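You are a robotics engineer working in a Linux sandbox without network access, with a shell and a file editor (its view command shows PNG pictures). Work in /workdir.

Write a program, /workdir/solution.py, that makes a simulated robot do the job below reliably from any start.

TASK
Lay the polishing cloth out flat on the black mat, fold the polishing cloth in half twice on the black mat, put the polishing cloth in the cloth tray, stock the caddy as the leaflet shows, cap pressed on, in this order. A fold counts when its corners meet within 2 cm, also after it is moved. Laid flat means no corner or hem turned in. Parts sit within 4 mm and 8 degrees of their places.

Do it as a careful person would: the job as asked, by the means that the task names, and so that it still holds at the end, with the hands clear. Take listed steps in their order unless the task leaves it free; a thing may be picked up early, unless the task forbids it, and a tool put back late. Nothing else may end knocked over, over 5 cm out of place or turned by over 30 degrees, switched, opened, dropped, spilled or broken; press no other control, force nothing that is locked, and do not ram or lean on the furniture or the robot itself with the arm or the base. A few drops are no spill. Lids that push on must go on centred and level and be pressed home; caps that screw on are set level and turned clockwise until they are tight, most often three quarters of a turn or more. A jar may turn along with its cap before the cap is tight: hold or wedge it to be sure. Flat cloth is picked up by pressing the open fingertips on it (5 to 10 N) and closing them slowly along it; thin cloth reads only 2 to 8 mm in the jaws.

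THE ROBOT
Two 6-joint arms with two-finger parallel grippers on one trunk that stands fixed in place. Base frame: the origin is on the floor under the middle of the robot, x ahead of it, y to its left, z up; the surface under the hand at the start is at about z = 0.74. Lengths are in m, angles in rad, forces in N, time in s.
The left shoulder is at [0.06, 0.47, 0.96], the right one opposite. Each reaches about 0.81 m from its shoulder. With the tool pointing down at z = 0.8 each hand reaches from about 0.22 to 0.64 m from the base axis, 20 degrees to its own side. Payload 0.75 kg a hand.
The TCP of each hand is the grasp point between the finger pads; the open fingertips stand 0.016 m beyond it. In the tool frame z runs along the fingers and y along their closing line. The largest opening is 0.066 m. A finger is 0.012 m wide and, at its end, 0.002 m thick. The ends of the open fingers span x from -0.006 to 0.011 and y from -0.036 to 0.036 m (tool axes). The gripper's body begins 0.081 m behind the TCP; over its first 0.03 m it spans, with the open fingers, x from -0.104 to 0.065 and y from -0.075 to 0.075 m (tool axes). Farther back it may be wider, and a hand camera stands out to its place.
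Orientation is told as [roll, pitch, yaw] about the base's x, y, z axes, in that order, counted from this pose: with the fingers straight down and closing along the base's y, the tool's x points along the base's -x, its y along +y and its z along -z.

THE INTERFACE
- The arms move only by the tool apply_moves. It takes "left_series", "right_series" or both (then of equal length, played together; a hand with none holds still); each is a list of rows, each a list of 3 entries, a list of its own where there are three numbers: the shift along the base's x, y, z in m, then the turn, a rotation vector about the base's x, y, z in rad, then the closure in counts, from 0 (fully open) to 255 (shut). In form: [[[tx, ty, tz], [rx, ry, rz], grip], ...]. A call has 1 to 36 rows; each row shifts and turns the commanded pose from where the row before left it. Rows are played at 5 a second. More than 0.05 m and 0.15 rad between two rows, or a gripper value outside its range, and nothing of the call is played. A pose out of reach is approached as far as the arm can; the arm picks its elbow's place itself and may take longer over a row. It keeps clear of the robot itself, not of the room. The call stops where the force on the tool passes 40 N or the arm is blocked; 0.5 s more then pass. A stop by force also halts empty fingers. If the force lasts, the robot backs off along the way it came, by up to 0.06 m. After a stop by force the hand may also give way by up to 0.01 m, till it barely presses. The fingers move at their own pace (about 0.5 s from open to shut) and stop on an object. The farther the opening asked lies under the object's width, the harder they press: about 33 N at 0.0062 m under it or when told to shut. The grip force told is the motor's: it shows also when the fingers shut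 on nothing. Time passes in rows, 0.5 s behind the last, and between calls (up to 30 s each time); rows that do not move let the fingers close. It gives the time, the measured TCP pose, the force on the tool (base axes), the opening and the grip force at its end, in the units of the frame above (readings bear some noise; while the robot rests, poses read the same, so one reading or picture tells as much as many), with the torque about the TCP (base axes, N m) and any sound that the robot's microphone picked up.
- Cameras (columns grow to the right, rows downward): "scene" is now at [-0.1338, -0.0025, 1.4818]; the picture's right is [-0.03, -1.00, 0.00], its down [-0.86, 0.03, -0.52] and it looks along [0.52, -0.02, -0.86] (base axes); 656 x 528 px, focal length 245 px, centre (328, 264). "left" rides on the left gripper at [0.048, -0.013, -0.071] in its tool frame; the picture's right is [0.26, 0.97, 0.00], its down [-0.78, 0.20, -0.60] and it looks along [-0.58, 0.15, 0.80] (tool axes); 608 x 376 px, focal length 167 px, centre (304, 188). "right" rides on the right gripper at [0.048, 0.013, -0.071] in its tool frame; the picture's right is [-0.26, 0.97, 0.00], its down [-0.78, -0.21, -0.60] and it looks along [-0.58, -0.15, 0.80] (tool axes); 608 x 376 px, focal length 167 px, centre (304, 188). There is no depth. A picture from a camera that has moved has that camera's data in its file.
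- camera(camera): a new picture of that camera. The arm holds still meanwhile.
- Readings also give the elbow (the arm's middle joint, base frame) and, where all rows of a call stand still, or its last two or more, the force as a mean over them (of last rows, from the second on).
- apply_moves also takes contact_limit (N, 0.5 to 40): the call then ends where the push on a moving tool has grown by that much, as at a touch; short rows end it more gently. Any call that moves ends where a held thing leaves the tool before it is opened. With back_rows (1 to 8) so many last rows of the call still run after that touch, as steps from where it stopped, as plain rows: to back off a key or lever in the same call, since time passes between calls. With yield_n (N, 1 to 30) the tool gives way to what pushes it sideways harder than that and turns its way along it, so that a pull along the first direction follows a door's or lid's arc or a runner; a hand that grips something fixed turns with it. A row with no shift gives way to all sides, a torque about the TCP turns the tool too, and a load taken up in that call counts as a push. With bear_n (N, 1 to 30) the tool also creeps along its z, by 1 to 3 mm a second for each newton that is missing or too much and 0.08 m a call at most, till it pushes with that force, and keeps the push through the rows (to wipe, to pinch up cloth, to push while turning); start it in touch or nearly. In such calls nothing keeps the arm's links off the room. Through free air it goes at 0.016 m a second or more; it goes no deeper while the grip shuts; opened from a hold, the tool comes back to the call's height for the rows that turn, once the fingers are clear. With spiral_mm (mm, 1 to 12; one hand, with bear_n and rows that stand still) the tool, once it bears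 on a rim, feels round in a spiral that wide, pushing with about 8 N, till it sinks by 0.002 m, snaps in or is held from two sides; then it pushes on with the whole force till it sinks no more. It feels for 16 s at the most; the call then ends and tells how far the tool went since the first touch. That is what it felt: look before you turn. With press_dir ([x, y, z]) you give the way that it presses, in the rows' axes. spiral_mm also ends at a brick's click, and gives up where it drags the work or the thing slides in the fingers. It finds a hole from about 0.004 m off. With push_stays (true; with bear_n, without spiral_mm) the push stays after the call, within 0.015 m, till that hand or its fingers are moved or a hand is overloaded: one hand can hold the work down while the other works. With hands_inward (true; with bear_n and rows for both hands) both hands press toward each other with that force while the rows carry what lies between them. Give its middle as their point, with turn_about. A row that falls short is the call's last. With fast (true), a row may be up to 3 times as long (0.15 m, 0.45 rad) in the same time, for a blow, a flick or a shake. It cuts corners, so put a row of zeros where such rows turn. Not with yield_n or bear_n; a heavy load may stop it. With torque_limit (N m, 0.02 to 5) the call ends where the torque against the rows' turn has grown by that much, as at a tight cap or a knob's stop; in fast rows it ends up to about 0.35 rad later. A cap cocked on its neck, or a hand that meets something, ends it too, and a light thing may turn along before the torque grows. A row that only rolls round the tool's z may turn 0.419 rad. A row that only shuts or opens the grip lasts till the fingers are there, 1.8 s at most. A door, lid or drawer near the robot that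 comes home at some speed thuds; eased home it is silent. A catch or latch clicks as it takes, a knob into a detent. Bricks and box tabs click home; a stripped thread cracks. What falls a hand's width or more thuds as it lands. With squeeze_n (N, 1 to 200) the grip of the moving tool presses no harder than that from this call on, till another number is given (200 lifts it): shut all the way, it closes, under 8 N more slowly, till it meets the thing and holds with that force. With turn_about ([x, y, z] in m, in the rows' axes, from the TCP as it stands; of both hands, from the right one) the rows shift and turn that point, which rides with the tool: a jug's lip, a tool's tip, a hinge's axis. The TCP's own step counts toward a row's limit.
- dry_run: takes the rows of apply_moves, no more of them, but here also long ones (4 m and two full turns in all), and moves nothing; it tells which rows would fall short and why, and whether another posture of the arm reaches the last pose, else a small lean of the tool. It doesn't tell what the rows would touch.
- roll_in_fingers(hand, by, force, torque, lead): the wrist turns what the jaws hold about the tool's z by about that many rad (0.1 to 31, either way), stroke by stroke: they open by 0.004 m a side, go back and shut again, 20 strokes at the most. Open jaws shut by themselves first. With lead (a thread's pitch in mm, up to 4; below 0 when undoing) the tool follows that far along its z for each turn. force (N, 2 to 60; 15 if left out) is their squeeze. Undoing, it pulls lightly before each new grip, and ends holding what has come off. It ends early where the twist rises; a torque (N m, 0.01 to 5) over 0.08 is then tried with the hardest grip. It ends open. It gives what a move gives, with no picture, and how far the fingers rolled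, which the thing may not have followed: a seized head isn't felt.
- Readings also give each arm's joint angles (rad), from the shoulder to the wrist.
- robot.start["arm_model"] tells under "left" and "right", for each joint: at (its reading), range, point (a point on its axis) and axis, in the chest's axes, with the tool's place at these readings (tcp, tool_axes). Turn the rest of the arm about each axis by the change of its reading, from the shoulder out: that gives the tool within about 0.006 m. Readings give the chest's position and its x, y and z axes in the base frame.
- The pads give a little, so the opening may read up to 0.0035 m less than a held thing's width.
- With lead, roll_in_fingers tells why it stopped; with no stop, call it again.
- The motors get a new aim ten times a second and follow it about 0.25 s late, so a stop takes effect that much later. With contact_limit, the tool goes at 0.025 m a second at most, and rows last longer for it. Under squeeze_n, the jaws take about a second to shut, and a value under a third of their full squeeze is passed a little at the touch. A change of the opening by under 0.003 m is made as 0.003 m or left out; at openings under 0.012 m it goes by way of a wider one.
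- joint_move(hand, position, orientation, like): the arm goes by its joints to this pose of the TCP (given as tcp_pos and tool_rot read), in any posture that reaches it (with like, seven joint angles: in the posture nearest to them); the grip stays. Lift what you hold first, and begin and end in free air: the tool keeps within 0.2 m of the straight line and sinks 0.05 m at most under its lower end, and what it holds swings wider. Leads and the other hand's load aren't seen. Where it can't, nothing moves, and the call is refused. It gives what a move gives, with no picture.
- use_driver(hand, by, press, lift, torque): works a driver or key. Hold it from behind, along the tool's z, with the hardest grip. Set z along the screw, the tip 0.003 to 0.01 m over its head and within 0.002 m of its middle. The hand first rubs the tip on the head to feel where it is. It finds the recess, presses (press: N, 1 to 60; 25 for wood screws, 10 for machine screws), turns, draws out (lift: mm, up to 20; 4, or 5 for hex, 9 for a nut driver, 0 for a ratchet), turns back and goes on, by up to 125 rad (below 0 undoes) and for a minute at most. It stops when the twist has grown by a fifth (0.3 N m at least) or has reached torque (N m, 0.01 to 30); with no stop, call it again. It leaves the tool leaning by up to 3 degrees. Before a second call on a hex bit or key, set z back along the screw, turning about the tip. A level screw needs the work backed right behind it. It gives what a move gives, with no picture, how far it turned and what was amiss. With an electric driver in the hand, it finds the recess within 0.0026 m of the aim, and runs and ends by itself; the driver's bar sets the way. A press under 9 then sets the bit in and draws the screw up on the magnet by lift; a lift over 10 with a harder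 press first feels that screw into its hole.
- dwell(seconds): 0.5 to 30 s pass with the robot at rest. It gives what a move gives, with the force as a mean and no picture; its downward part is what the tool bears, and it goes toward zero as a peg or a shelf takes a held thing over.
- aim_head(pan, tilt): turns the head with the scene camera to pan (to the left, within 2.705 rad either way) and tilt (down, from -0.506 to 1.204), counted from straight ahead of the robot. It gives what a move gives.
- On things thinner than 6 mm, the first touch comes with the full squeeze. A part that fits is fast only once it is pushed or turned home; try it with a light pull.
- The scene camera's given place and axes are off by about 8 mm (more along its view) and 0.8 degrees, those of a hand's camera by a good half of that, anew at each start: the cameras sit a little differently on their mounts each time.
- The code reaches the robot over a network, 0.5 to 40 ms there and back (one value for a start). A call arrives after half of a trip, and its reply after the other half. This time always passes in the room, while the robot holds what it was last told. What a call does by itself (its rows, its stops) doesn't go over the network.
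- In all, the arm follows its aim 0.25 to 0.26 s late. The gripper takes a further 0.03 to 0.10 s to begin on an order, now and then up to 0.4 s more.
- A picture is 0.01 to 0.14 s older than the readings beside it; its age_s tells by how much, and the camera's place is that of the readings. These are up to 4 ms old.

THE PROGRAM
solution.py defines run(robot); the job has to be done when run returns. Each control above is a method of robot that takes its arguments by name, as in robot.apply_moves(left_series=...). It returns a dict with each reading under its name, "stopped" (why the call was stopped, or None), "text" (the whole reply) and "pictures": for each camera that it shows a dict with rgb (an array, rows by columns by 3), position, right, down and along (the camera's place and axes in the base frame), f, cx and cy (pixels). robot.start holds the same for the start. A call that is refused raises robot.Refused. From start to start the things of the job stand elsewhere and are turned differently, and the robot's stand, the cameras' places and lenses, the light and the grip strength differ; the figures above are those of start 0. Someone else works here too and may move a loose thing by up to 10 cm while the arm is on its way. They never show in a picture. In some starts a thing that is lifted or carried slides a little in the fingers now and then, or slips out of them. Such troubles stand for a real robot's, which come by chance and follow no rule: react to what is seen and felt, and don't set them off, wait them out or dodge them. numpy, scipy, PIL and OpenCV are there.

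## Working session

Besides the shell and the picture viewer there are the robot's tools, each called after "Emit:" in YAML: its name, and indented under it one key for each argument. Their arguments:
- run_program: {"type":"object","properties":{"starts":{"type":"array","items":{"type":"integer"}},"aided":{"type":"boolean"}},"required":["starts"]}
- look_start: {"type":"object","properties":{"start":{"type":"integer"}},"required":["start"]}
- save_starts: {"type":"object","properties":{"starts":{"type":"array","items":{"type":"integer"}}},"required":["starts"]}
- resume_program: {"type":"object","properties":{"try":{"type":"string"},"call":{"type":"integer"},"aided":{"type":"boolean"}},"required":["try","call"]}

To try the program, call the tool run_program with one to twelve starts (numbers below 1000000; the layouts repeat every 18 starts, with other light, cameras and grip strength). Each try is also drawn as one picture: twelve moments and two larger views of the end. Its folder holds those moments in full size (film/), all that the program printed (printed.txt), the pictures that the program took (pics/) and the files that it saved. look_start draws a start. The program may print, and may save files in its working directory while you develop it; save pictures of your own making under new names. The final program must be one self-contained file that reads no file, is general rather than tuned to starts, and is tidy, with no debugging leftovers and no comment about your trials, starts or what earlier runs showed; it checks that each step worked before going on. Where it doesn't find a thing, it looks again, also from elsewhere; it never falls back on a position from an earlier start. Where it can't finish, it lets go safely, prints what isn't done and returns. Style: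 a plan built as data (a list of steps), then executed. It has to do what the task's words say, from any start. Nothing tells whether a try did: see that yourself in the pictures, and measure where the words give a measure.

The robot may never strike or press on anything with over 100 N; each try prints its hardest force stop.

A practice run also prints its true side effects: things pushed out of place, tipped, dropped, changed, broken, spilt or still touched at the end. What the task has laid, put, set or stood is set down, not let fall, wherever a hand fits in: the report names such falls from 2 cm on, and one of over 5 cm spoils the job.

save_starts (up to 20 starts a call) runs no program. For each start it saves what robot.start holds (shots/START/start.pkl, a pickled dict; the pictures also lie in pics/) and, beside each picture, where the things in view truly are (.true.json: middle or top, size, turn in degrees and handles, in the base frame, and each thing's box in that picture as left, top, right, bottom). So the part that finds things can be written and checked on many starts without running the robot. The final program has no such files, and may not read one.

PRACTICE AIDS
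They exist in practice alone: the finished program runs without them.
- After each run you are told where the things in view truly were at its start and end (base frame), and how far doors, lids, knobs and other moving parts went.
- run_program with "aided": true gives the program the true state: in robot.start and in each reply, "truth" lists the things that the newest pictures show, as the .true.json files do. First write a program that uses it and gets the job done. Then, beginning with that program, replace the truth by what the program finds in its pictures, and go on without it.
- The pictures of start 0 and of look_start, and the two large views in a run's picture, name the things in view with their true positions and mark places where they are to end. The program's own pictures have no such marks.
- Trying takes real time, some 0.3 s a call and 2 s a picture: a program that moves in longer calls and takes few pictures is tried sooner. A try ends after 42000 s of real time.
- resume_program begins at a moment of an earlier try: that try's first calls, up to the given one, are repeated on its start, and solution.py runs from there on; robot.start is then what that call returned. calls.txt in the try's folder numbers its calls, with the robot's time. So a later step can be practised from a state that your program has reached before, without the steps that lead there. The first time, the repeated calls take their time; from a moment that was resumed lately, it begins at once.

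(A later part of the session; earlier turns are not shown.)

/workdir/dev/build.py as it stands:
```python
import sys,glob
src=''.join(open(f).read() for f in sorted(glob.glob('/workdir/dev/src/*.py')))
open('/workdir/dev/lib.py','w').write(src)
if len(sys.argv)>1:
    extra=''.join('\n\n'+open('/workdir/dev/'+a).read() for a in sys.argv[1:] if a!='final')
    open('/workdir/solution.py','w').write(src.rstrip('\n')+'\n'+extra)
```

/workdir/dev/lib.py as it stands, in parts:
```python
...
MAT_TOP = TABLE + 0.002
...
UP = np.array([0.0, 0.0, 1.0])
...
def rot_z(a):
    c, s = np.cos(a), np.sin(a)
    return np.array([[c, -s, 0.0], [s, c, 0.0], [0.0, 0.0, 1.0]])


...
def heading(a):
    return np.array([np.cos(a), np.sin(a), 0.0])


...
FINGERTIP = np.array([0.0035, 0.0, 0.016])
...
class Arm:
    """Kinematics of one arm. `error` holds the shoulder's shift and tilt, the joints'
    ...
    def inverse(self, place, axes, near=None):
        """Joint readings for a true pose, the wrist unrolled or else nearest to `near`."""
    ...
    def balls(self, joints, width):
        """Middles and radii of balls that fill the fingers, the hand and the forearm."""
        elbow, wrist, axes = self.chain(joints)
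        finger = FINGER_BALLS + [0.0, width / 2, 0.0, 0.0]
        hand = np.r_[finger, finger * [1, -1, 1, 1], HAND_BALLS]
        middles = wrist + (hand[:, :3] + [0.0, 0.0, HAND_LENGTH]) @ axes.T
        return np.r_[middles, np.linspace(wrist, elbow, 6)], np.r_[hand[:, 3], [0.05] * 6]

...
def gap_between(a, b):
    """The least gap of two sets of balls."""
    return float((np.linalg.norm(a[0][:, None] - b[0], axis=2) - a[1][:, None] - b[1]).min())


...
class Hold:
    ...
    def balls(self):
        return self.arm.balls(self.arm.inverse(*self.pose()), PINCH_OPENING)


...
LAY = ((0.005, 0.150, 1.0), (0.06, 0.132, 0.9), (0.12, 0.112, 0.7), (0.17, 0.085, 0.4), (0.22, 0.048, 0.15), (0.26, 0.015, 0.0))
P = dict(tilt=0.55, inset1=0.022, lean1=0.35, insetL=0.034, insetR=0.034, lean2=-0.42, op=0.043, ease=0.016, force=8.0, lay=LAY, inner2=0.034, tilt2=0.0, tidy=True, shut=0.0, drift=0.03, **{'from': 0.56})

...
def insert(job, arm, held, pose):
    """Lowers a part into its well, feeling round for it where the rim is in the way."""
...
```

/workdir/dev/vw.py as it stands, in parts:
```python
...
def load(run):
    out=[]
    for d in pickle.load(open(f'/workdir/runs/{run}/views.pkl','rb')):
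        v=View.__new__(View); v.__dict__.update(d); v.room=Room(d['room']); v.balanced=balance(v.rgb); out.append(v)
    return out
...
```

Emit:
run_program:
  starts: [260,261,262,263,264,265,266,267,268,271,273,276]
  aided: true

```text
start 260: the program ran to its end; ended at 609 s after 394 calls; force stops 0; side effects: none; picture: runs/092_start260/film.png
truly, at the start (base frame, m): polishing cloth middle [0.363, 0.347, 0.741], its own corners [[0.224, 0.52, 0.741], [0.193, 0.219, 0.736], [0.493, 0.181, 0.742], [0.525, 0.482, 0.741]], 100% lying open; black mat top [0.455, -0.05, 0.742], turned -90.0 degrees; cloth tray top [0.375, -0.396, 0.744], turned -87.0 degrees; cleaning caddy middle [0.609, 0.339, 0.756], turned 52.0 degrees; dropper bottle middle [0.566, -0.418, 0.78], turned 56.0 degrees; dust blower middle [0.505, -0.565, 0.797], turned -72.0 degrees; swab tube middle [0.727, -0.376, 0.78], turned 8.0 degrees; dropper cap middle [0.556, -0.346, 0.75], turned 36.0 degrees; cloth tray middle [0.375, -0.396, 0.752], turned -87.0 degrees
truly, at the end (base frame, m): polishing cloth middle [0.442, -0.017, 0.744], its own corners [[0.289, 0.055, 0.743], [0.59, 0.051, 0.743], [0.591, 0.05, 0.745], [0.298, 0.063, 0.743]], 53% lying open; cloth tray top [0.375, -0.396, 0.744], turned -87.0 degrees; cleaning caddy middle [0.609, 0.339, 0.756], turned 52.0 degrees; dropper bottle middle [0.566, -0.418, 0.78], turned 56.0 degrees; dust blower middle [0.505, -0.565, 0.797], turned -72.0 degrees; swab tube middle [0.727, -0.376, 0.78], turned 8.0 degrees; dropper cap middle [0.556, -0.346, 0.75], turned 36.0 degrees; leaflet middle [0.842, 0.198, 0.873], turned -81.0 degrees; cloth tray middle [0.375, -0.396, 0.752], turned -87.0 degrees
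f1 c109 free L [-3, -2] R [1, -2] len [302, 302]

start 261: the program ran to its end; ended at 613 s after 387 calls; force stops 0; side effects: none; picture: runs/092_start261/film.png
truly, at the start (base frame, m): polishing cloth middle [0.35, 0.335, 0.74], its own corners [[0.223, 0.517, 0.741], [0.19, 0.22, 0.706], [0.468, 0.161, 0.743], [0.521, 0.458, 0.741]], 100% lying open; black mat top [0.455, -0.05, 0.742], turned -90.0 degrees; cloth tray top [0.394, -0.402, 0.744], turned -95.0 degrees; cleaning caddy middle [0.578, 0.24, 0.756], turned -138.0 degrees; dropper bottle middle [0.579, -0.333, 0.78], turned -178.0 degrees; dust blower middle [0.579, -0.467, 0.797], turned 62.0 degrees; swab tube middle [0.652, -0.556, 0.78], turned -134.0 degrees; dropper cap middle [0.582, -0.547, 0.75], turned -125.0 degrees; cloth tray middle [0.394, -0.402, 0.752], turned -95.0 degrees
truly, at the end (base frame, m): polishing cloth middle [0.452, -0.013, 0.746], its own corners [[0.346, 0.088, 0.743], [0.594, 0.033, 0.743], [0.591, 0.048, 0.744], [0.347, 0.09, 0.744]], 48% lying open; black mat top [0.455, -0.05, 0.742], turned -90.0 degrees; cloth tray top [0.394, -0.402, 0.744], turned -95.0 degrees; cleaning caddy middle [0.578, 0.24, 0.756], turned -138.0 degrees; dropper bottle middle [0.579, -0.333, 0.78], turned -178.0 degrees; dust blower middle [0.579, -0.467, 0.797], turned 62.0 degrees; swab tube middle [0.652, -0.556, 0.78], turned -134.0 degrees; dropper cap middle [0.582, -0.547, 0.75], turned -125.0 degrees; cloth tray middle [0.394, -0.402, 0.752], turned -95.0 degrees
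f1 c110 free L [-5, -3] R [2, -3] len [302, 302]
ERR Failed('stretch out of reach') ['main:2104', 'test:2099', 'stretch:2065']

start 262: the program ran to its end; ended at 634 s after 397 calls; force stops 0; side effects: none; picture: runs/092_start262/film.png
truly, at the start (base frame, m): polishing cloth middle [0.418, 0.292, 0.743], its own corners [[0.298, 0.476, 0.741], [0.238, 0.181, 0.741], [0.534, 0.117, 0.744], [0.588, 0.389, 0.744]], 100% lying open; black mat top [0.455, -0.05, 0.742], turned -90.0 degrees; cloth tray top [0.408, -0.408, 0.744], turned -95.0 degrees; cleaning caddy middle [0.598, 0.298, 0.756], turned 126.0 degrees; dropper bottle middle [0.617, -0.411, 0.78], turned 164.0 degrees; dust blower middle [0.481, -0.591, 0.797], turned -20.0 degrees; swab tube middle [0.666, -0.576, 0.78], turned 98.0 degrees; dropper cap middle [0.685, -0.323, 0.75], turned 83.0 degrees; cloth tray middle [0.408, -0.408, 0.752], turned -95.0 degrees
truly, at the end (base frame, m): polishing cloth middle [0.442, -0.013, 0.744], its own corners [[0.29, 0.054, 0.743], [0.587, 0.056, 0.743], [0.59, 0.06, 0.746], [0.295, 0.061, 0.743]], 53% lying open; cloth tray top [0.408, -0.408, 0.744], turned -95.0 degrees; cleaning caddy middle [0.598, 0.298, 0.756], turned 126.0 degrees; dropper bottle middle [0.617, -0.411, 0.78], turned 164.0 degrees; dust blower middle [0.481, -0.591, 0.797], turned -20.0 degrees; swab tube middle [0.666, -0.576, 0.78], turned 98.0 degrees; dropper cap middle [0.685, -0.323, 0.75], turned 83.0 degrees; leaflet middle [0.824, 0.108, 0.873], turned -88.0 degrees; cloth tray middle [0.408, -0.408, 0.752], turned -95.0 degrees
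f1 c120 free L [2, -6] R [-4, -5] len [302, 301]

start 263: the program ran to its end; ended at 647 s after 407 calls; force stops 0; side effects: none; picture: runs/092_start263/film.png
truly, at the start (base frame, m): polishing cloth middle [0.35, 0.292, 0.74], its own corners [[0.216, 0.469, 0.741], [0.188, 0.169, 0.713], [0.475, 0.123, 0.742], [0.516, 0.422, 0.741]], 100% lying open; black mat top [0.455, -0.1, 0.742], turned -90.0 degrees; cloth tray top [0.373, -0.461, 0.744], turned -88.0 degrees; cleaning caddy middle [0.615, 0.242, 0.756], turned -178.0 degrees; dropper bottle middle [0.527, -0.577, 0.78], turned 100.0 degrees; dust blower middle [0.695, -0.478, 0.797], turned -38.0 degrees; swab tube middle [0.597, -0.456, 0.78], turned -54.0 degrees; dropper cap middle [0.632, -0.402, 0.75], turned -170.0 degrees; cloth tray middle [0.373, -0.461, 0.752], turned -88.0 degrees
truly, at the end (base frame, m): polishing cloth middle [0.446, -0.039, 0.744], its own corners [[0.303, 0.034, 0.743], [0.599, 0.021, 0.743], [0.592, 0.036, 0.744], [0.294, 0.035, 0.743]], 53% lying open; black mat top [0.455, -0.1, 0.742], turned -90.0 degrees; cloth tray top [0.373, -0.461, 0.744], turned -88.0 degrees; cleaning caddy middle [0.615, 0.242, 0.756], turned -178.0 degrees; dust blower middle [0.695, -0.478, 0.797], turned -38.0 degrees; swab tube middle [0.597, -0.456, 0.78], turned -54.0 degrees; dropper cap middle [0.632, -0.402, 0.75], turned -170.0 degrees; leaflet middle [0.859, 0.031, 0.873], turned -93.0 degrees
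f1 c120 free L [-4, -3] R [-2, -3] len [303, 303]

start 264: the program ran to its end; ended at 690 s after 407 calls; force stops 0; side effects: lens cloth is still touched; picture: runs/092_start264/film.png
truly, at the start (base frame, m): polishing cloth middle [0.349, 0.283, 0.74], its own corners [[0.189, 0.424, 0.716], [0.208, 0.123, 0.741], [0.51, 0.147, 0.742], [0.481, 0.448, 0.741]], 100% lying open; black mat top [0.455, -0.1, 0.742], turned -90.0 degrees; cloth tray top [0.368, -0.452, 0.744], turned -88.0 degrees; cleaning caddy middle [0.593, 0.322, 0.756], turned -171.0 degrees; dropper bottle middle [0.646, -0.459, 0.78], turned 123.0 degrees; dust blower middle [0.528, -0.578, 0.797], turned 176.0 degrees; swab tube middle [0.45, -0.627, 0.78], turned -31.0 degrees; dropper cap middle [0.686, -0.524, 0.75], turned -96.0 degrees; cloth tray middle [0.368, -0.452, 0.752], turned -88.0 degrees
truly, at the end (base frame, m): polishing cloth middle [0.441, -0.043, 0.745], its own corners [[0.292, 0.021, 0.743], [0.59, 0.003, 0.743], [0.589, 0.04, 0.744], [0.292, 0.032, 0.743]], 54% lying open; black mat top [0.455, -0.1, 0.742], turned -90.0 degrees; cloth tray top [0.368, -0.452, 0.744], turned -88.0 degrees; cleaning caddy middle [0.593, 0.322, 0.756], turned -171.0 degrees; dropper bottle middle [0.646, -0.459, 0.78], turned 123.0 degrees; swab tube middle [0.45, -0.627, 0.78], turned -31.0 degrees; dropper cap middle [0.686, -0.524, 0.75], turned -96.0 degrees; leaflet middle [0.828, 0.015, 0.873], turned -98.0 degrees
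f1 c122 free L [-3, -4] R [-1, -2] len [302, 300]

start 265: the program ran to its end; ended at 592 s after 391 calls; force stops 0; side effects: none; picture: runs/092_start265/film.png
truly, at the start (base frame, m): polishing cloth middle [0.355, 0.367, 0.74], its own corners [[0.24, 0.557, 0.741], [0.191, 0.264, 0.702], [0.462, 0.185, 0.742], [0.533, 0.479, 0.741]], 100% lying open; black mat top [0.455, -0.05, 0.742], turned -90.0 degrees; cloth tray top [0.408, -0.308, 0.745], turned 87.0 degrees; cleaning caddy middle [0.537, 0.284, 0.756], turned -101.0 degrees; dropper bottle middle [0.512, -0.464, 0.78], turned 158.0 degrees; dust blower middle [0.656, -0.552, 0.797], turned 6.0 degrees; swab tube middle [0.441, -0.505, 0.78], turned -87.0 degrees; dropper cap middle [0.684, -0.435, 0.75], turned 91.0 degrees; cloth tray middle [0.408, -0.308, 0.753], turned 87.0 degrees
truly, at the end (base frame, m): polishing cloth middle [0.443, -0.02, 0.744], its own corners [[0.293, 0.054, 0.743], [0.592, 0.045, 0.743], [0.588, 0.056, 0.746], [0.29, 0.047, 0.744]], 52% lying open; black mat top [0.455, -0.05, 0.742], turned -90.0 degrees; cleaning caddy middle [0.537, 0.284, 0.756], turned -101.0 degrees; dropper bottle middle [0.512, -0.464, 0.78], turned 158.0 degrees; dust blower middle [0.656, -0.552, 0.797], turned 6.0 degrees; swab tube middle [0.441, -0.505, 0.78], turned -87.0 degrees; dropper cap middle [0.684, -0.435, 0.75], turned 91.0 degrees; leaflet middle [0.814, 0.087, 0.873], turned -91.0 degrees; cloth tray middle [0.408, -0.308, 0.753], turned 87.0 degrees
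f1 c115 free L [-4, -5] R [-2, -3] len [303, 301]

start 266: the program ran to its end; ended at 648 s after 421 calls; force stops 0; side effects: none; picture: runs/092_start266/film.png
truly, at the start (base frame, m): polishing cloth middle [0.339, 0.299, 0.74], its own corners [[0.195, 0.463, 0.726], [0.191, 0.161, 0.712], [0.479, 0.142, 0.745], [0.492, 0.444, 0.741]], 100% lying open; black mat top [0.455, -0.05, 0.742], turned -90.0 degrees; cloth tray top [0.373, -0.397, 0.744], turned -94.0 degrees; cleaning caddy middle [0.558, 0.228, 0.757], turned 66.0 degrees; dropper bottle middle [0.442, -0.601, 0.78], turned -68.0 degrees; dust blower middle [0.59, -0.461, 0.797], turned 141.0 degrees; swab tube middle [0.623, -0.374, 0.78], turned 97.0 degrees; dropper cap middle [0.529, -0.528, 0.75], turned -117.0 degrees; cloth tray middle [0.373, -0.397, 0.752], turned -94.0 degrees
truly, at the end (base frame, m): polishing cloth middle [0.441, -0.018, 0.745], its own corners [[0.29, 0.048, 0.743], [0.59, 0.049, 0.743], [0.588, 0.059, 0.745], [0.288, 0.05, 0.745]], 52% lying open; black mat top [0.455, -0.05, 0.742], turned -90.0 degrees; cleaning caddy middle [0.558, 0.228, 0.757], turned 66.0 degrees; dropper bottle middle [0.442, -0.601, 0.78], turned -68.0 degrees; dust blower middle [0.59, -0.461, 0.797], turned 141.0 degrees; swab tube middle [0.623, -0.374, 0.78], turned 97.0 degrees; leaflet middle [0.807, 0.209, 0.873], turned -84.0 degrees; cloth tray middle [0.373, -0.397, 0.752], turned -94.0 degrees
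f1 c137 free L [-3, -4] R [-4, -5] len [302, 303]

start 267: the program ran to its end; ended at 635 s after 412 calls; force stops 0; side effects: none; picture: runs/092_start267/film.png
truly, at the start (base frame, m): polishing cloth middle [0.346, 0.282, 0.74], its own corners [[0.213, 0.46, 0.741], [0.192, 0.161, 0.704], [0.47, 0.111, 0.744], [0.513, 0.411, 0.741]], 100% lying open; black mat top [0.455, -0.05, 0.742], turned -90.0 degrees; cloth tray top [0.393, -0.436, 0.744], turned -88.0 degrees; cleaning caddy middle [0.597, 0.25, 0.756], turned 102.0 degrees; dropper bottle middle [0.652, -0.333, 0.78], turned -154.0 degrees; dust blower middle [0.711, -0.5, 0.797], turned -66.0 degrees; swab tube middle [0.629, -0.405, 0.78], turned 26.0 degrees; dropper cap middle [0.553, -0.335, 0.75], turned 77.0 degrees; cloth tray middle [0.393, -0.436, 0.752], turned -88.0 degrees
truly, at the end (base frame, m): polishing cloth middle [0.436, -0.023, 0.744], its own corners [[0.282, 0.049, 0.743], [0.582, 0.046, 0.743], [0.583, 0.052, 0.746], [0.283, 0.044, 0.745]], 52% lying open; black mat top [0.455, -0.05, 0.742], turned -90.0 degrees; cloth tray top [0.393, -0.436, 0.744], turned -88.0 degrees; cleaning caddy middle [0.597, 0.25, 0.756], turned 102.0 degrees; dropper bottle middle [0.652, -0.333, 0.78], turned -154.0 degrees; dust blower middle [0.711, -0.5, 0.797], turned -66.0 degrees; swab tube middle [0.629, -0.405, 0.78], turned 26.0 degrees; dropper cap middle [0.553, -0.335, 0.75], turned 77.0 degrees; leaflet middle [0.857, 0.017, 0.873], turned -90.0 degrees; cloth tray middle [0.393, -0.436, 0.752], turned -88.0 degrees
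f1 c116 free L [-3, -4] R [2, -3] len [303, 302]

start 268: the program ran to its end; ended at 645 s after 403 calls; force stops 0; side effects: none; picture: runs/092_start268/film.png
truly, at the start (base frame, m): polishing cloth middle [0.349, 0.298, 0.741], its own corners [[0.213, 0.473, 0.741], [0.188, 0.173, 0.714], [0.477, 0.131, 0.744], [0.514, 0.428, 0.741]], 100% lying open; black mat top [0.455, -0.05, 0.742], turned -90.0 degrees; cloth tray top [0.378, -0.414, 0.744], turned -90.0 degrees; cleaning caddy middle [0.566, 0.367, 0.756], turned -122.0 degrees; dropper bottle middle [0.564, -0.343, 0.78], turned -120.0 degrees; dust blower middle [0.555, -0.435, 0.797], turned -102.0 degrees; swab tube middle [0.662, -0.397, 0.78], turned -64.0 degrees; dropper cap middle [0.672, -0.5, 0.75], turned 95.0 degrees; cloth tray middle [0.378, -0.414, 0.752], turned -90.0 degrees
truly, at the end (base frame, m): polishing cloth middle [0.438, -0.022, 0.744], its own corners [[0.294, 0.053, 0.743], [0.591, 0.038, 0.743], [0.581, 0.054, 0.744], [0.286, 0.047, 0.743]], 51% lying open; black mat top [0.455, -0.05, 0.742], turned -90.0 degrees; cleaning caddy middle [0.566, 0.367, 0.756], turned -122.0 degrees; dropper bottle middle [0.564, -0.343, 0.78], turned -120.0 degrees; dust blower middle [0.555, -0.435, 0.797], turned -102.0 degrees; swab tube middle [0.662, -0.397, 0.78], turned -64.0 degrees; dropper cap middle [0.672, -0.5, 0.75], turned 95.0 degrees; leaflet middle [0.816, 0.104, 0.873], turned -83.0 degrees; cloth tray middle [0.378, -0.414, 0.752], turned -90.0 degrees
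f1 c112 free L [1, -5] R [-2, -4] len [303, 302]

start 271: the program ran to its end; ended at 575 s after 370 calls; force stops 0; side effects: none; picture: runs/092_start271/film.png
truly, at the start (base frame, m): polishing cloth middle [0.363, 0.262, 0.742], its own corners [[0.219, 0.43, 0.741], [0.197, 0.129, 0.738], [0.5, 0.102, 0.744], [0.522, 0.401, 0.741]], 100% lying open; black mat top [0.455, -0.05, 0.742], turned -90.0 degrees; cloth tray top [0.397, -0.404, 0.744], turned -90.0 degrees; cleaning caddy middle [0.551, 0.267, 0.756], turned -114.0 degrees; dropper bottle middle [0.555, -0.472, 0.78], turned 18.0 degrees; dust blower middle [0.697, -0.512, 0.797], turned 58.0 degrees; swab tube middle [0.541, -0.601, 0.78], turned 134.0 degrees; dropper cap middle [0.569, -0.357, 0.75], turned -67.0 degrees; cloth tray middle [0.397, -0.404, 0.752], turned -90.0 degrees
truly, at the end (base frame, m): polishing cloth middle [0.45, -0.017, 0.745], its own corners [[0.322, 0.075, 0.743], [0.594, 0.033, 0.743], [0.594, 0.042, 0.745], [0.336, 0.087, 0.743]], 51% lying open; black mat top [0.455, -0.05, 0.742], turned -90.0 degrees; cloth tray top [0.397, -0.404, 0.744], turned -90.0 degrees; cleaning caddy middle [0.551, 0.267, 0.756], turned -114.0 degrees; dropper bottle middle [0.555, -0.472, 0.78], turned 18.0 degrees; dust blower middle [0.697, -0.512, 0.797], turned 58.0 degrees; swab tube middle [0.541, -0.601, 0.78], turned 134.0 degrees; dropper cap middle [0.569, -0.357, 0.75], turned -67.0 degrees; cloth tray middle [0.397, -0.404, 0.752], turned -90.0 degrees
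f1 c113 free L [-2, -5] R [-2, -4] len [303, 302]
ERR Failed('stretch out of reach') ['main:2104', 'test:2099', 'stretch:2065']

start 273: the program ran to its end; ended at 632 s after 387 calls; force stops 0; side effects: none; picture: runs/092_start273/film.png
truly, at the start (base frame, m): polishing cloth middle [0.396, 0.272, 0.743], its own corners [[0.224, 0.409, 0.741], [0.261, 0.109, 0.743], [0.56, 0.15, 0.751], [0.527, 0.436, 0.741]], 100% lying open; black mat top [0.455, -0.05, 0.742], turned -90.0 degrees; cloth tray top [0.388, -0.415, 0.744], turned -90.0 degrees; cleaning caddy middle [0.555, 0.283, 0.756], turned -100.0 degrees; dropper bottle middle [0.709, -0.347, 0.78], turned -117.0 degrees; dust blower middle [0.411, -0.589, 0.797], turned 131.0 degrees; swab tube middle [0.656, -0.523, 0.78], turned -160.0 degrees; dropper cap middle [0.55, -0.29, 0.75], turned 29.0 degrees; cloth tray middle [0.388, -0.415, 0.752], turned -90.0 degrees
truly, at the end (base frame, m): polishing cloth middle [0.434, -0.017, 0.745], its own corners [[0.275, 0.046, 0.743], [0.576, 0.058, 0.743], [0.581, 0.061, 0.745], [0.281, 0.042, 0.745]], 53% lying open; cloth tray top [0.388, -0.415, 0.744], turned -90.0 degrees; cleaning caddy middle [0.555, 0.283, 0.756], turned -100.0 degrees; dropper bottle middle [0.709, -0.347, 0.78], turned -117.0 degrees; dust blower middle [0.411, -0.589, 0.797], turned 131.0 degrees; swab tube middle [0.656, -0.523, 0.78], turned -160.0 degrees; dropper cap middle [0.55, -0.29, 0.75], turned 29.0 degrees; leaflet middle [0.833, 0.198, 0.873], turned -92.0 degrees; cloth tray middle [0.388, -0.415, 0.752], turned -90.0 degrees
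f1 c104 free L [-1, -4] R [-1, -2] len [303, 301]

start 276: the program ran to its end; ended at 651 s after 411 calls; force stops 0; side effects: lens cloth is still touched; picture: runs/092_start276/film.png
truly, at the start (base frame, m): polishing cloth middle [0.333, 0.284, 0.739], its own corners [[0.195, 0.444, 0.712], [0.194, 0.141, 0.707], [0.476, 0.131, 0.744], [0.481, 0.433, 0.741]], 100% lying open; black mat top [0.455, -0.05, 0.742], turned -90.0 degrees; cloth tray top [0.365, -0.395, 0.744], turned -90.0 degrees; cleaning caddy middle [0.591, 0.314, 0.756], turned 40.0 degrees; dropper bottle middle [0.611, -0.399, 0.78], turned -141.0 degrees; dust blower middle [0.501, -0.579, 0.797], turned -57.0 degrees; swab tube middle [0.602, -0.299, 0.78], turned -66.0 degrees; dropper cap middle [0.647, -0.464, 0.75], turned -48.0 degrees; cloth tray middle [0.365, -0.395, 0.752], turned -90.0 degrees
truly, at the end (base frame, m): polishing cloth middle [0.442, -0.016, 0.744], its own corners [[0.287, 0.049, 0.743], [0.586, 0.062, 0.743], [0.586, 0.063, 0.745], [0.287, 0.047, 0.745]], 52% lying open; cloth tray top [0.365, -0.395, 0.744], turned -90.0 degrees; cleaning caddy middle [0.591, 0.314, 0.756], turned 40.0 degrees; dropper bottle middle [0.611, -0.399, 0.78], turned -141.0 degrees; dust blower middle [0.501, -0.579, 0.797], turned -57.0 degrees; swab tube middle [0.602, -0.299, 0.78], turned -66.0 degrees; dropper cap middle [0.647, -0.464, 0.75], turned -48.0 degrees; leaflet middle [0.849, 0.119, 0.873], turned -87.0 degrees; cloth tray middle [0.365, -0.395, 0.752], turned -90.0 degrees
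f1 c111 free L [-3, -5] R [1, -3] len [303, 301]
```

```bash
cd /workdir; python3 - <<'E'
import pickle,glob,numpy as np,collections
D=collections.defaultdict(list)
for f in sorted(glob.glob('runs/092_start*/res.pkl')):
    for k,r in enumerate(pickle.load(open(f,'rb'))): D[r['m']].append((k,f[14:17],r))
for m,v in D.items():
    print(m)
    for k,s,r in sorted(v,key=lambda t:t[0]):
        L=r['L']; a=np.array(L[0])
        if a[0]+a[1]<294 or a[2]+a[3]<294: continue
        print(' ',k,s,'%+d %+d'%((a[1]-a[0])/2,(a[3]-a[2])/2),' '.join('%d,%d/%d,%d'%tuple(a-np.array(l)) for l in L[1:]),'w%.1f %.1f'%tuple(np.array(r['w'])*1e3))
E
```

```text
o40
  0 260 +0 +0 17,15/18,17 w4.1 2.3
  0 261 -2 +1 7,14/18,16 w1.8 1.8
  1 262 -3 +1 15,13/17,16 w2.0 2.0
  1 276 -2 +0 8,14/14,15 w1.9 2.2
  2 265 +2 +5 19,17/20,19 w2.7 2.3
  2 266 -1 -3 8,3/18,12 w1.9 3.2
  3 267 -2 -3 18,9/20,11 w2.2 2.2
  4 273 +6 +2 -7,17/11,20 w1.9 2.4
  5 263 +4 +1 15,19/17,31 w3.0 2.3
  6 264 +2 +1 9,11/13,36 w2.1 6.2
base
  0 264 +0 +2 4,15/15,17 -3,12/7,14 -11,13/17,35 w2.1 1.8
  0 276 +0 +3 16,15/16,17 16,15/16,17 16,17/17,18 w3.8 1.9
  1 260 +1 +3 16,15/15,16 16,15/15,16 16,14/17,15 w4.4 1.9
  1 265 -1 +4 11,9/13,16 2,5/5,11 -1,5/12,18 w1.9 2.3
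  2 262 -1 +4 18,16/17,15 14,13/14,13 8,12/11,15 w2.0 2.0
  2 267 -1 -1 19,14/18,15 15,13/15,14 18,6/18,11 w2.5 1.9
  3 266 -5 +0 10,8/15,14 10,7/14,14 -5,2/16,16 w1.9 2.2
  4 268 +8 -7 15,16/15,16 9,17/9,17 6,30/10,27 w3.2 2.7
  5 273 +2 +0 13,17/17,16 9,14/12,15 9,10/15,18 w1.9 1.8
  6 261 +0 -2 17,15/17,15 10,13/10,14 16,17/19,12 w2.1 2.3
o37
  0 263 +0 +3 -1,1/13,17 w1.9 1.9
  0 265 +1 +4 5,4/14,17 w2.3 2.3
  1 267 -2 -1 16,13/18,15 w3.4 1.9
  2 260 +1 +3 17,17/17,19 w2.4 2.2
  3 262 -5 +5 2,4/13,19 w2.0 2.0
  3 268 +5 -6 10,1/18,4 w2.2 3.0
  4 271 -1 +8 6,2/34,26 w2.2 2.2
  6 273 +5 +5 7,24/15,19 w3.0 1.9
  6 276 -1 +0 11,16/12,14 w1.9 2.7
conc
  0 267 +0 +4 13,12/12,12 9,14/12,16 w2.2 2.2
  0 273 -3 +0 12,12/11,13 16,13/18,15 w2.4 1.9
  1 263 +4 +0 5,9/17,9 -1,8/17,14 w2.3 2.3
  2 268 -3 -1 9,10/9,11 14,12/16,30 w4.3 2.2
  3 260 -1 +2 11,10/11,12 9,13/13,15 w2.3 2.2
  3 271 +0 +9 10,12/11,12 16,13/31,23 w2.6 3.0
  5 276 -3 +1 6,9/10,12 -1,13/11,18 w2.4 1.9
  6 265 +3 -2 10,9/11,13 14,9/19,20 w2.7 3.0
e12
  1 268 -1 +2 19,14/20,14 17,11/17,13 18,15/17,15 w3.8 2.2
  1 273 +0 +2 16,14/17,16 11,13/12,15 14,17/14,17 w2.6 1.9
  2 271 -4 +6 3,18/9,19 -2,20/5,20 -1,16/7,19 w2.2 9.2
  3 261 -2 -4 11,7/13,10 10,4/13,7 7,4/19,7 w2.1 1.8
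  4 260 -2 +0 18,16/19,18 10,9/11,13 6,5/17,14 w2.0 2.0
  5 265 +0 +1 16,17/17,17 16,16/16,15 19,18/19,26 w3.4 3.0
  6 266 -3 +1 14,12/14,13 10,14/9,15 15,15/12,17 w3.0 2.4
  6 267 +0 -2 18,16/17,15 12,10/12,10 18,16/17,9 w2.5 1.9
o40lo
  0 266 -2 +1 4,5/16,17 w1.9 1.9
  0 268 -2 +2 -1,12/13,18 w2.2 1.9
  1 271 +0 +7 -2,9/9,20 w2.2 2.2
  2 261 +1 +0 14,14/16,18 w2.6 1.8
  2 273 +4 +2 -1,5/15,14 w1.9 1.9
  3 263 +5 +4 11,10/14,16 w2.7 1.9
  3 276 -1 +4 -3,11/9,21 w1.9 1.9
  4 265 +1 +3 17,15/16,18 w3.4 2.3
  5 267 +3 +0 2,4/16,13 w1.9 1.9
  6 262 -2 +3 4,5/12,16 w2.0 2.0
soft20
  0 262 +0 +6 16,12/15,13 16,16/15,17 w4.5 2.0
  0 271 -2 +1 13,13/15,14 10,9/15,16 w1.9 1.9
  1 261 -2 +3 10,13/12,14 4,8/12,15 w1.8 3.1
  1 266 -1 +1 6,6/11,9 -1,4/11,12 w1.9 1.9
  2 276 +0 +5 13,12/14,15 8,10/10,19 w1.9 1.9
  3 265 +2 +4 12,12/12,14 12,16/14,16 w3.8 1.9
  3 273 +4 +3 10,13/11,13 7,10/11,15 w1.9 2.4
  4 263 +2 -1 11,13/13,14 16,17/19,17 w2.7 1.9
  4 267 -2 -1 14,11/13,12 18,6/17,11 w1.9 2.2
  6 260 -4 +2 8,9/15,11 3,7/13,14 w2.2 2.0
```

```bash
cd /workdir
sed -i 's/drift=0.03,/drift=0.0,/' dev/src/45_fold.py; python3 dev/build.py
cat > dev/q3.py <<'E'
import sys,pickle; sys.path.insert(0,'/workdir/dev')
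from lib import *
np.set_printoptions(precision=2,suppress=True,linewidth=170)
st=pickle.load(open('/workdir/shots/0/start.pkl','rb')); L,R=Arm('left',st),Arm('right',st)
def side_axes(inward, slope, roll, side):
    z=np.cos(slope)*inward-np.sin(slope)*UP; x=np.cross(UP,inward)*side
    return np.stack([x,np.cross(z,x),z],1)@rot_z(-side*roll)
for xc,yc in ((.46,-.02),(.46,-.035),(.45,-.02)):
  print(xc,yc)
  for s in np.linspace(0,1,7):
    ph=np.pi*s; out=[]; B=[]
    for arm,y,sl in ((L,yc+.058,.75),(R,yc-.05,.8 if s else 1.57)):
        ax=side_axes(heading(-arm.side*(np.pi/2-.25*s)),sl,ph,arm.side); p=np.array([xc-.108*np.cos(ph),y,MAT_TOP+.01+.09*np.sin(ph)])
        q=arm.inverse(p-ax@FINGERTIP,ax); out.append(q if q is None else q[2:])
        if q is not None: b=arm.balls(q,0); B.append(b); out.append('xmin %.3f zmin %.3f xz %.2f'%((b[0][:18,0]-b[1][:18]).min(),(b[0][10:,2]-b[1][10:]).min(),ax[2,0]))
    print(' %.2f'%s,*out, '%.3f'%gap_between(*B) if len(B)>1 else '')
E
python3 dev/q3.py
```

```text
0.46 -0.02
 0.00 [ 1.88  1.46 -0.56  0.76] xmin 0.222 zmin 0.766 xz 0.00 [ 1.44  0.    0.96 -2.2 ] xmin 0.222 zmin 0.824 xz 0.00 0.052
 0.17 None None 
 0.33 [ 1.75 -1.28  0.57  2.36] xmin 0.310 zmin 0.841 xz -0.63 [ 1.81  1.2   0.59 -2.33] xmin 0.311 zmin 0.846 xz -0.60 0.104
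 0.50 [ 1.55 -1.11  0.64  1.64] xmin 0.372 zmin 0.849 xz -0.73 [ 1.61  1.04  0.66 -1.63] xmin 0.373 zmin 0.854 xz -0.70 0.104
 0.67 [ 1.32 -1.01  0.69  1.01] xmin 0.434 zmin 0.841 xz -0.63 [ 1.39  0.96  0.71 -1.  ] xmin 0.435 zmin 0.846 xz -0.60 0.104
 0.83 [ 1.13 -0.98  0.7   0.43] xmin 0.473 zmin 0.817 xz -0.37 [ 1.21  0.93  0.72 -0.44] xmin 0.473 zmin 0.822 xz -0.35 0.103
 1.00 [ 1.05 -1.02  0.65 -0.06] xmin 0.482 zmin 0.766 xz -0.00 [1.13 0.98 0.67 0.05] xmin 0.483 zmin 0.772 xz -0.00 0.104
0.46 -0.035
 0.00 [ 1.84  1.47 -0.55  0.71] xmin 0.222 zmin 0.766 xz 0.00 [ 1.5   0.    0.93 -2.21] xmin 0.222 zmin 0.824 xz 0.00 0.052
 0.17 None None 
 0.33 [ 1.7  -1.26  0.56  2.31] xmin 0.310 zmin 0.841 xz -0.63 [ 1.85  1.22  0.6  -2.37] xmin 0.311 zmin 0.846 xz -0.60 0.104
 0.50 [ 1.5  -1.08  0.63  1.59] xmin 0.372 zmin 0.849 xz -0.73 [ 1.66  1.06  0.67 -1.67] xmin 0.373 zmin 0.854 xz -0.70 0.104
 0.67 [ 1.27 -0.98  0.69  0.95] xmin 0.434 zmin 0.841 xz -0.63 [ 1.43  0.98  0.72 -1.05] xmin 0.435 zmin 0.846 xz -0.60 0.104
 0.83 [ 1.07 -0.95  0.7   0.38] xmin 0.473 zmin 0.817 xz -0.37 [ 1.25  0.95  0.73 -0.49] xmin 0.473 zmin 0.822 xz -0.35 0.103
 1.00 [ 0.99 -0.98  0.66 -0.12] xmin 0.482 zmin 0.766 xz -0.00 [ 1.18  1.    0.67 -0.01] xmin 0.483 zmin 0.772 xz -0.00 0.104
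0.45 -0.02
 0.00 [ 1.92  1.41 -0.56  0.8 ] xmin 0.212 zmin 0.766 xz 0.00 [ 1.47  0.    0.94 -2.18] xmin 0.211 zmin 0.824 xz 0.00 0.052
 0.17 None None 
 0.33 [ 1.78 -1.31  0.56  2.38] xmin 0.300 zmin 0.841 xz -0.63 [ 1.85  1.23  0.57 -2.35] xmin 0.301 zmin 0.846 xz -0.60 0.104
 0.50 [ 1.59 -1.14  0.62  1.67] xmin 0.362 zmin 0.849 xz -0.73 [ 1.66  1.06  0.64 -1.65] xmin 0.363 zmin 0.854 xz -0.70 0.104
 0.67 [ 1.37 -1.04  0.67  1.03] xmin 0.424 zmin 0.841 xz -0.63 [ 1.44  0.98  0.69 -1.03] xmin 0.425 zmin 0.846 xz -0.60 0.104
 0.83 [ 1.19 -1.01  0.68  0.47] xmin 0.463 zmin 0.817 xz -0.37 [ 1.26  0.96  0.7  -0.47] xmin 0.463 zmin 0.822 xz -0.35 0.103
 1.00 [ 1.12 -1.06  0.63 -0.01] xmin 0.472 zmin 0.766 xz -0.00 [1.2  1.01 0.65 0.01] xmin 0.473 zmin 0.772 xz -0.00 0.104
```

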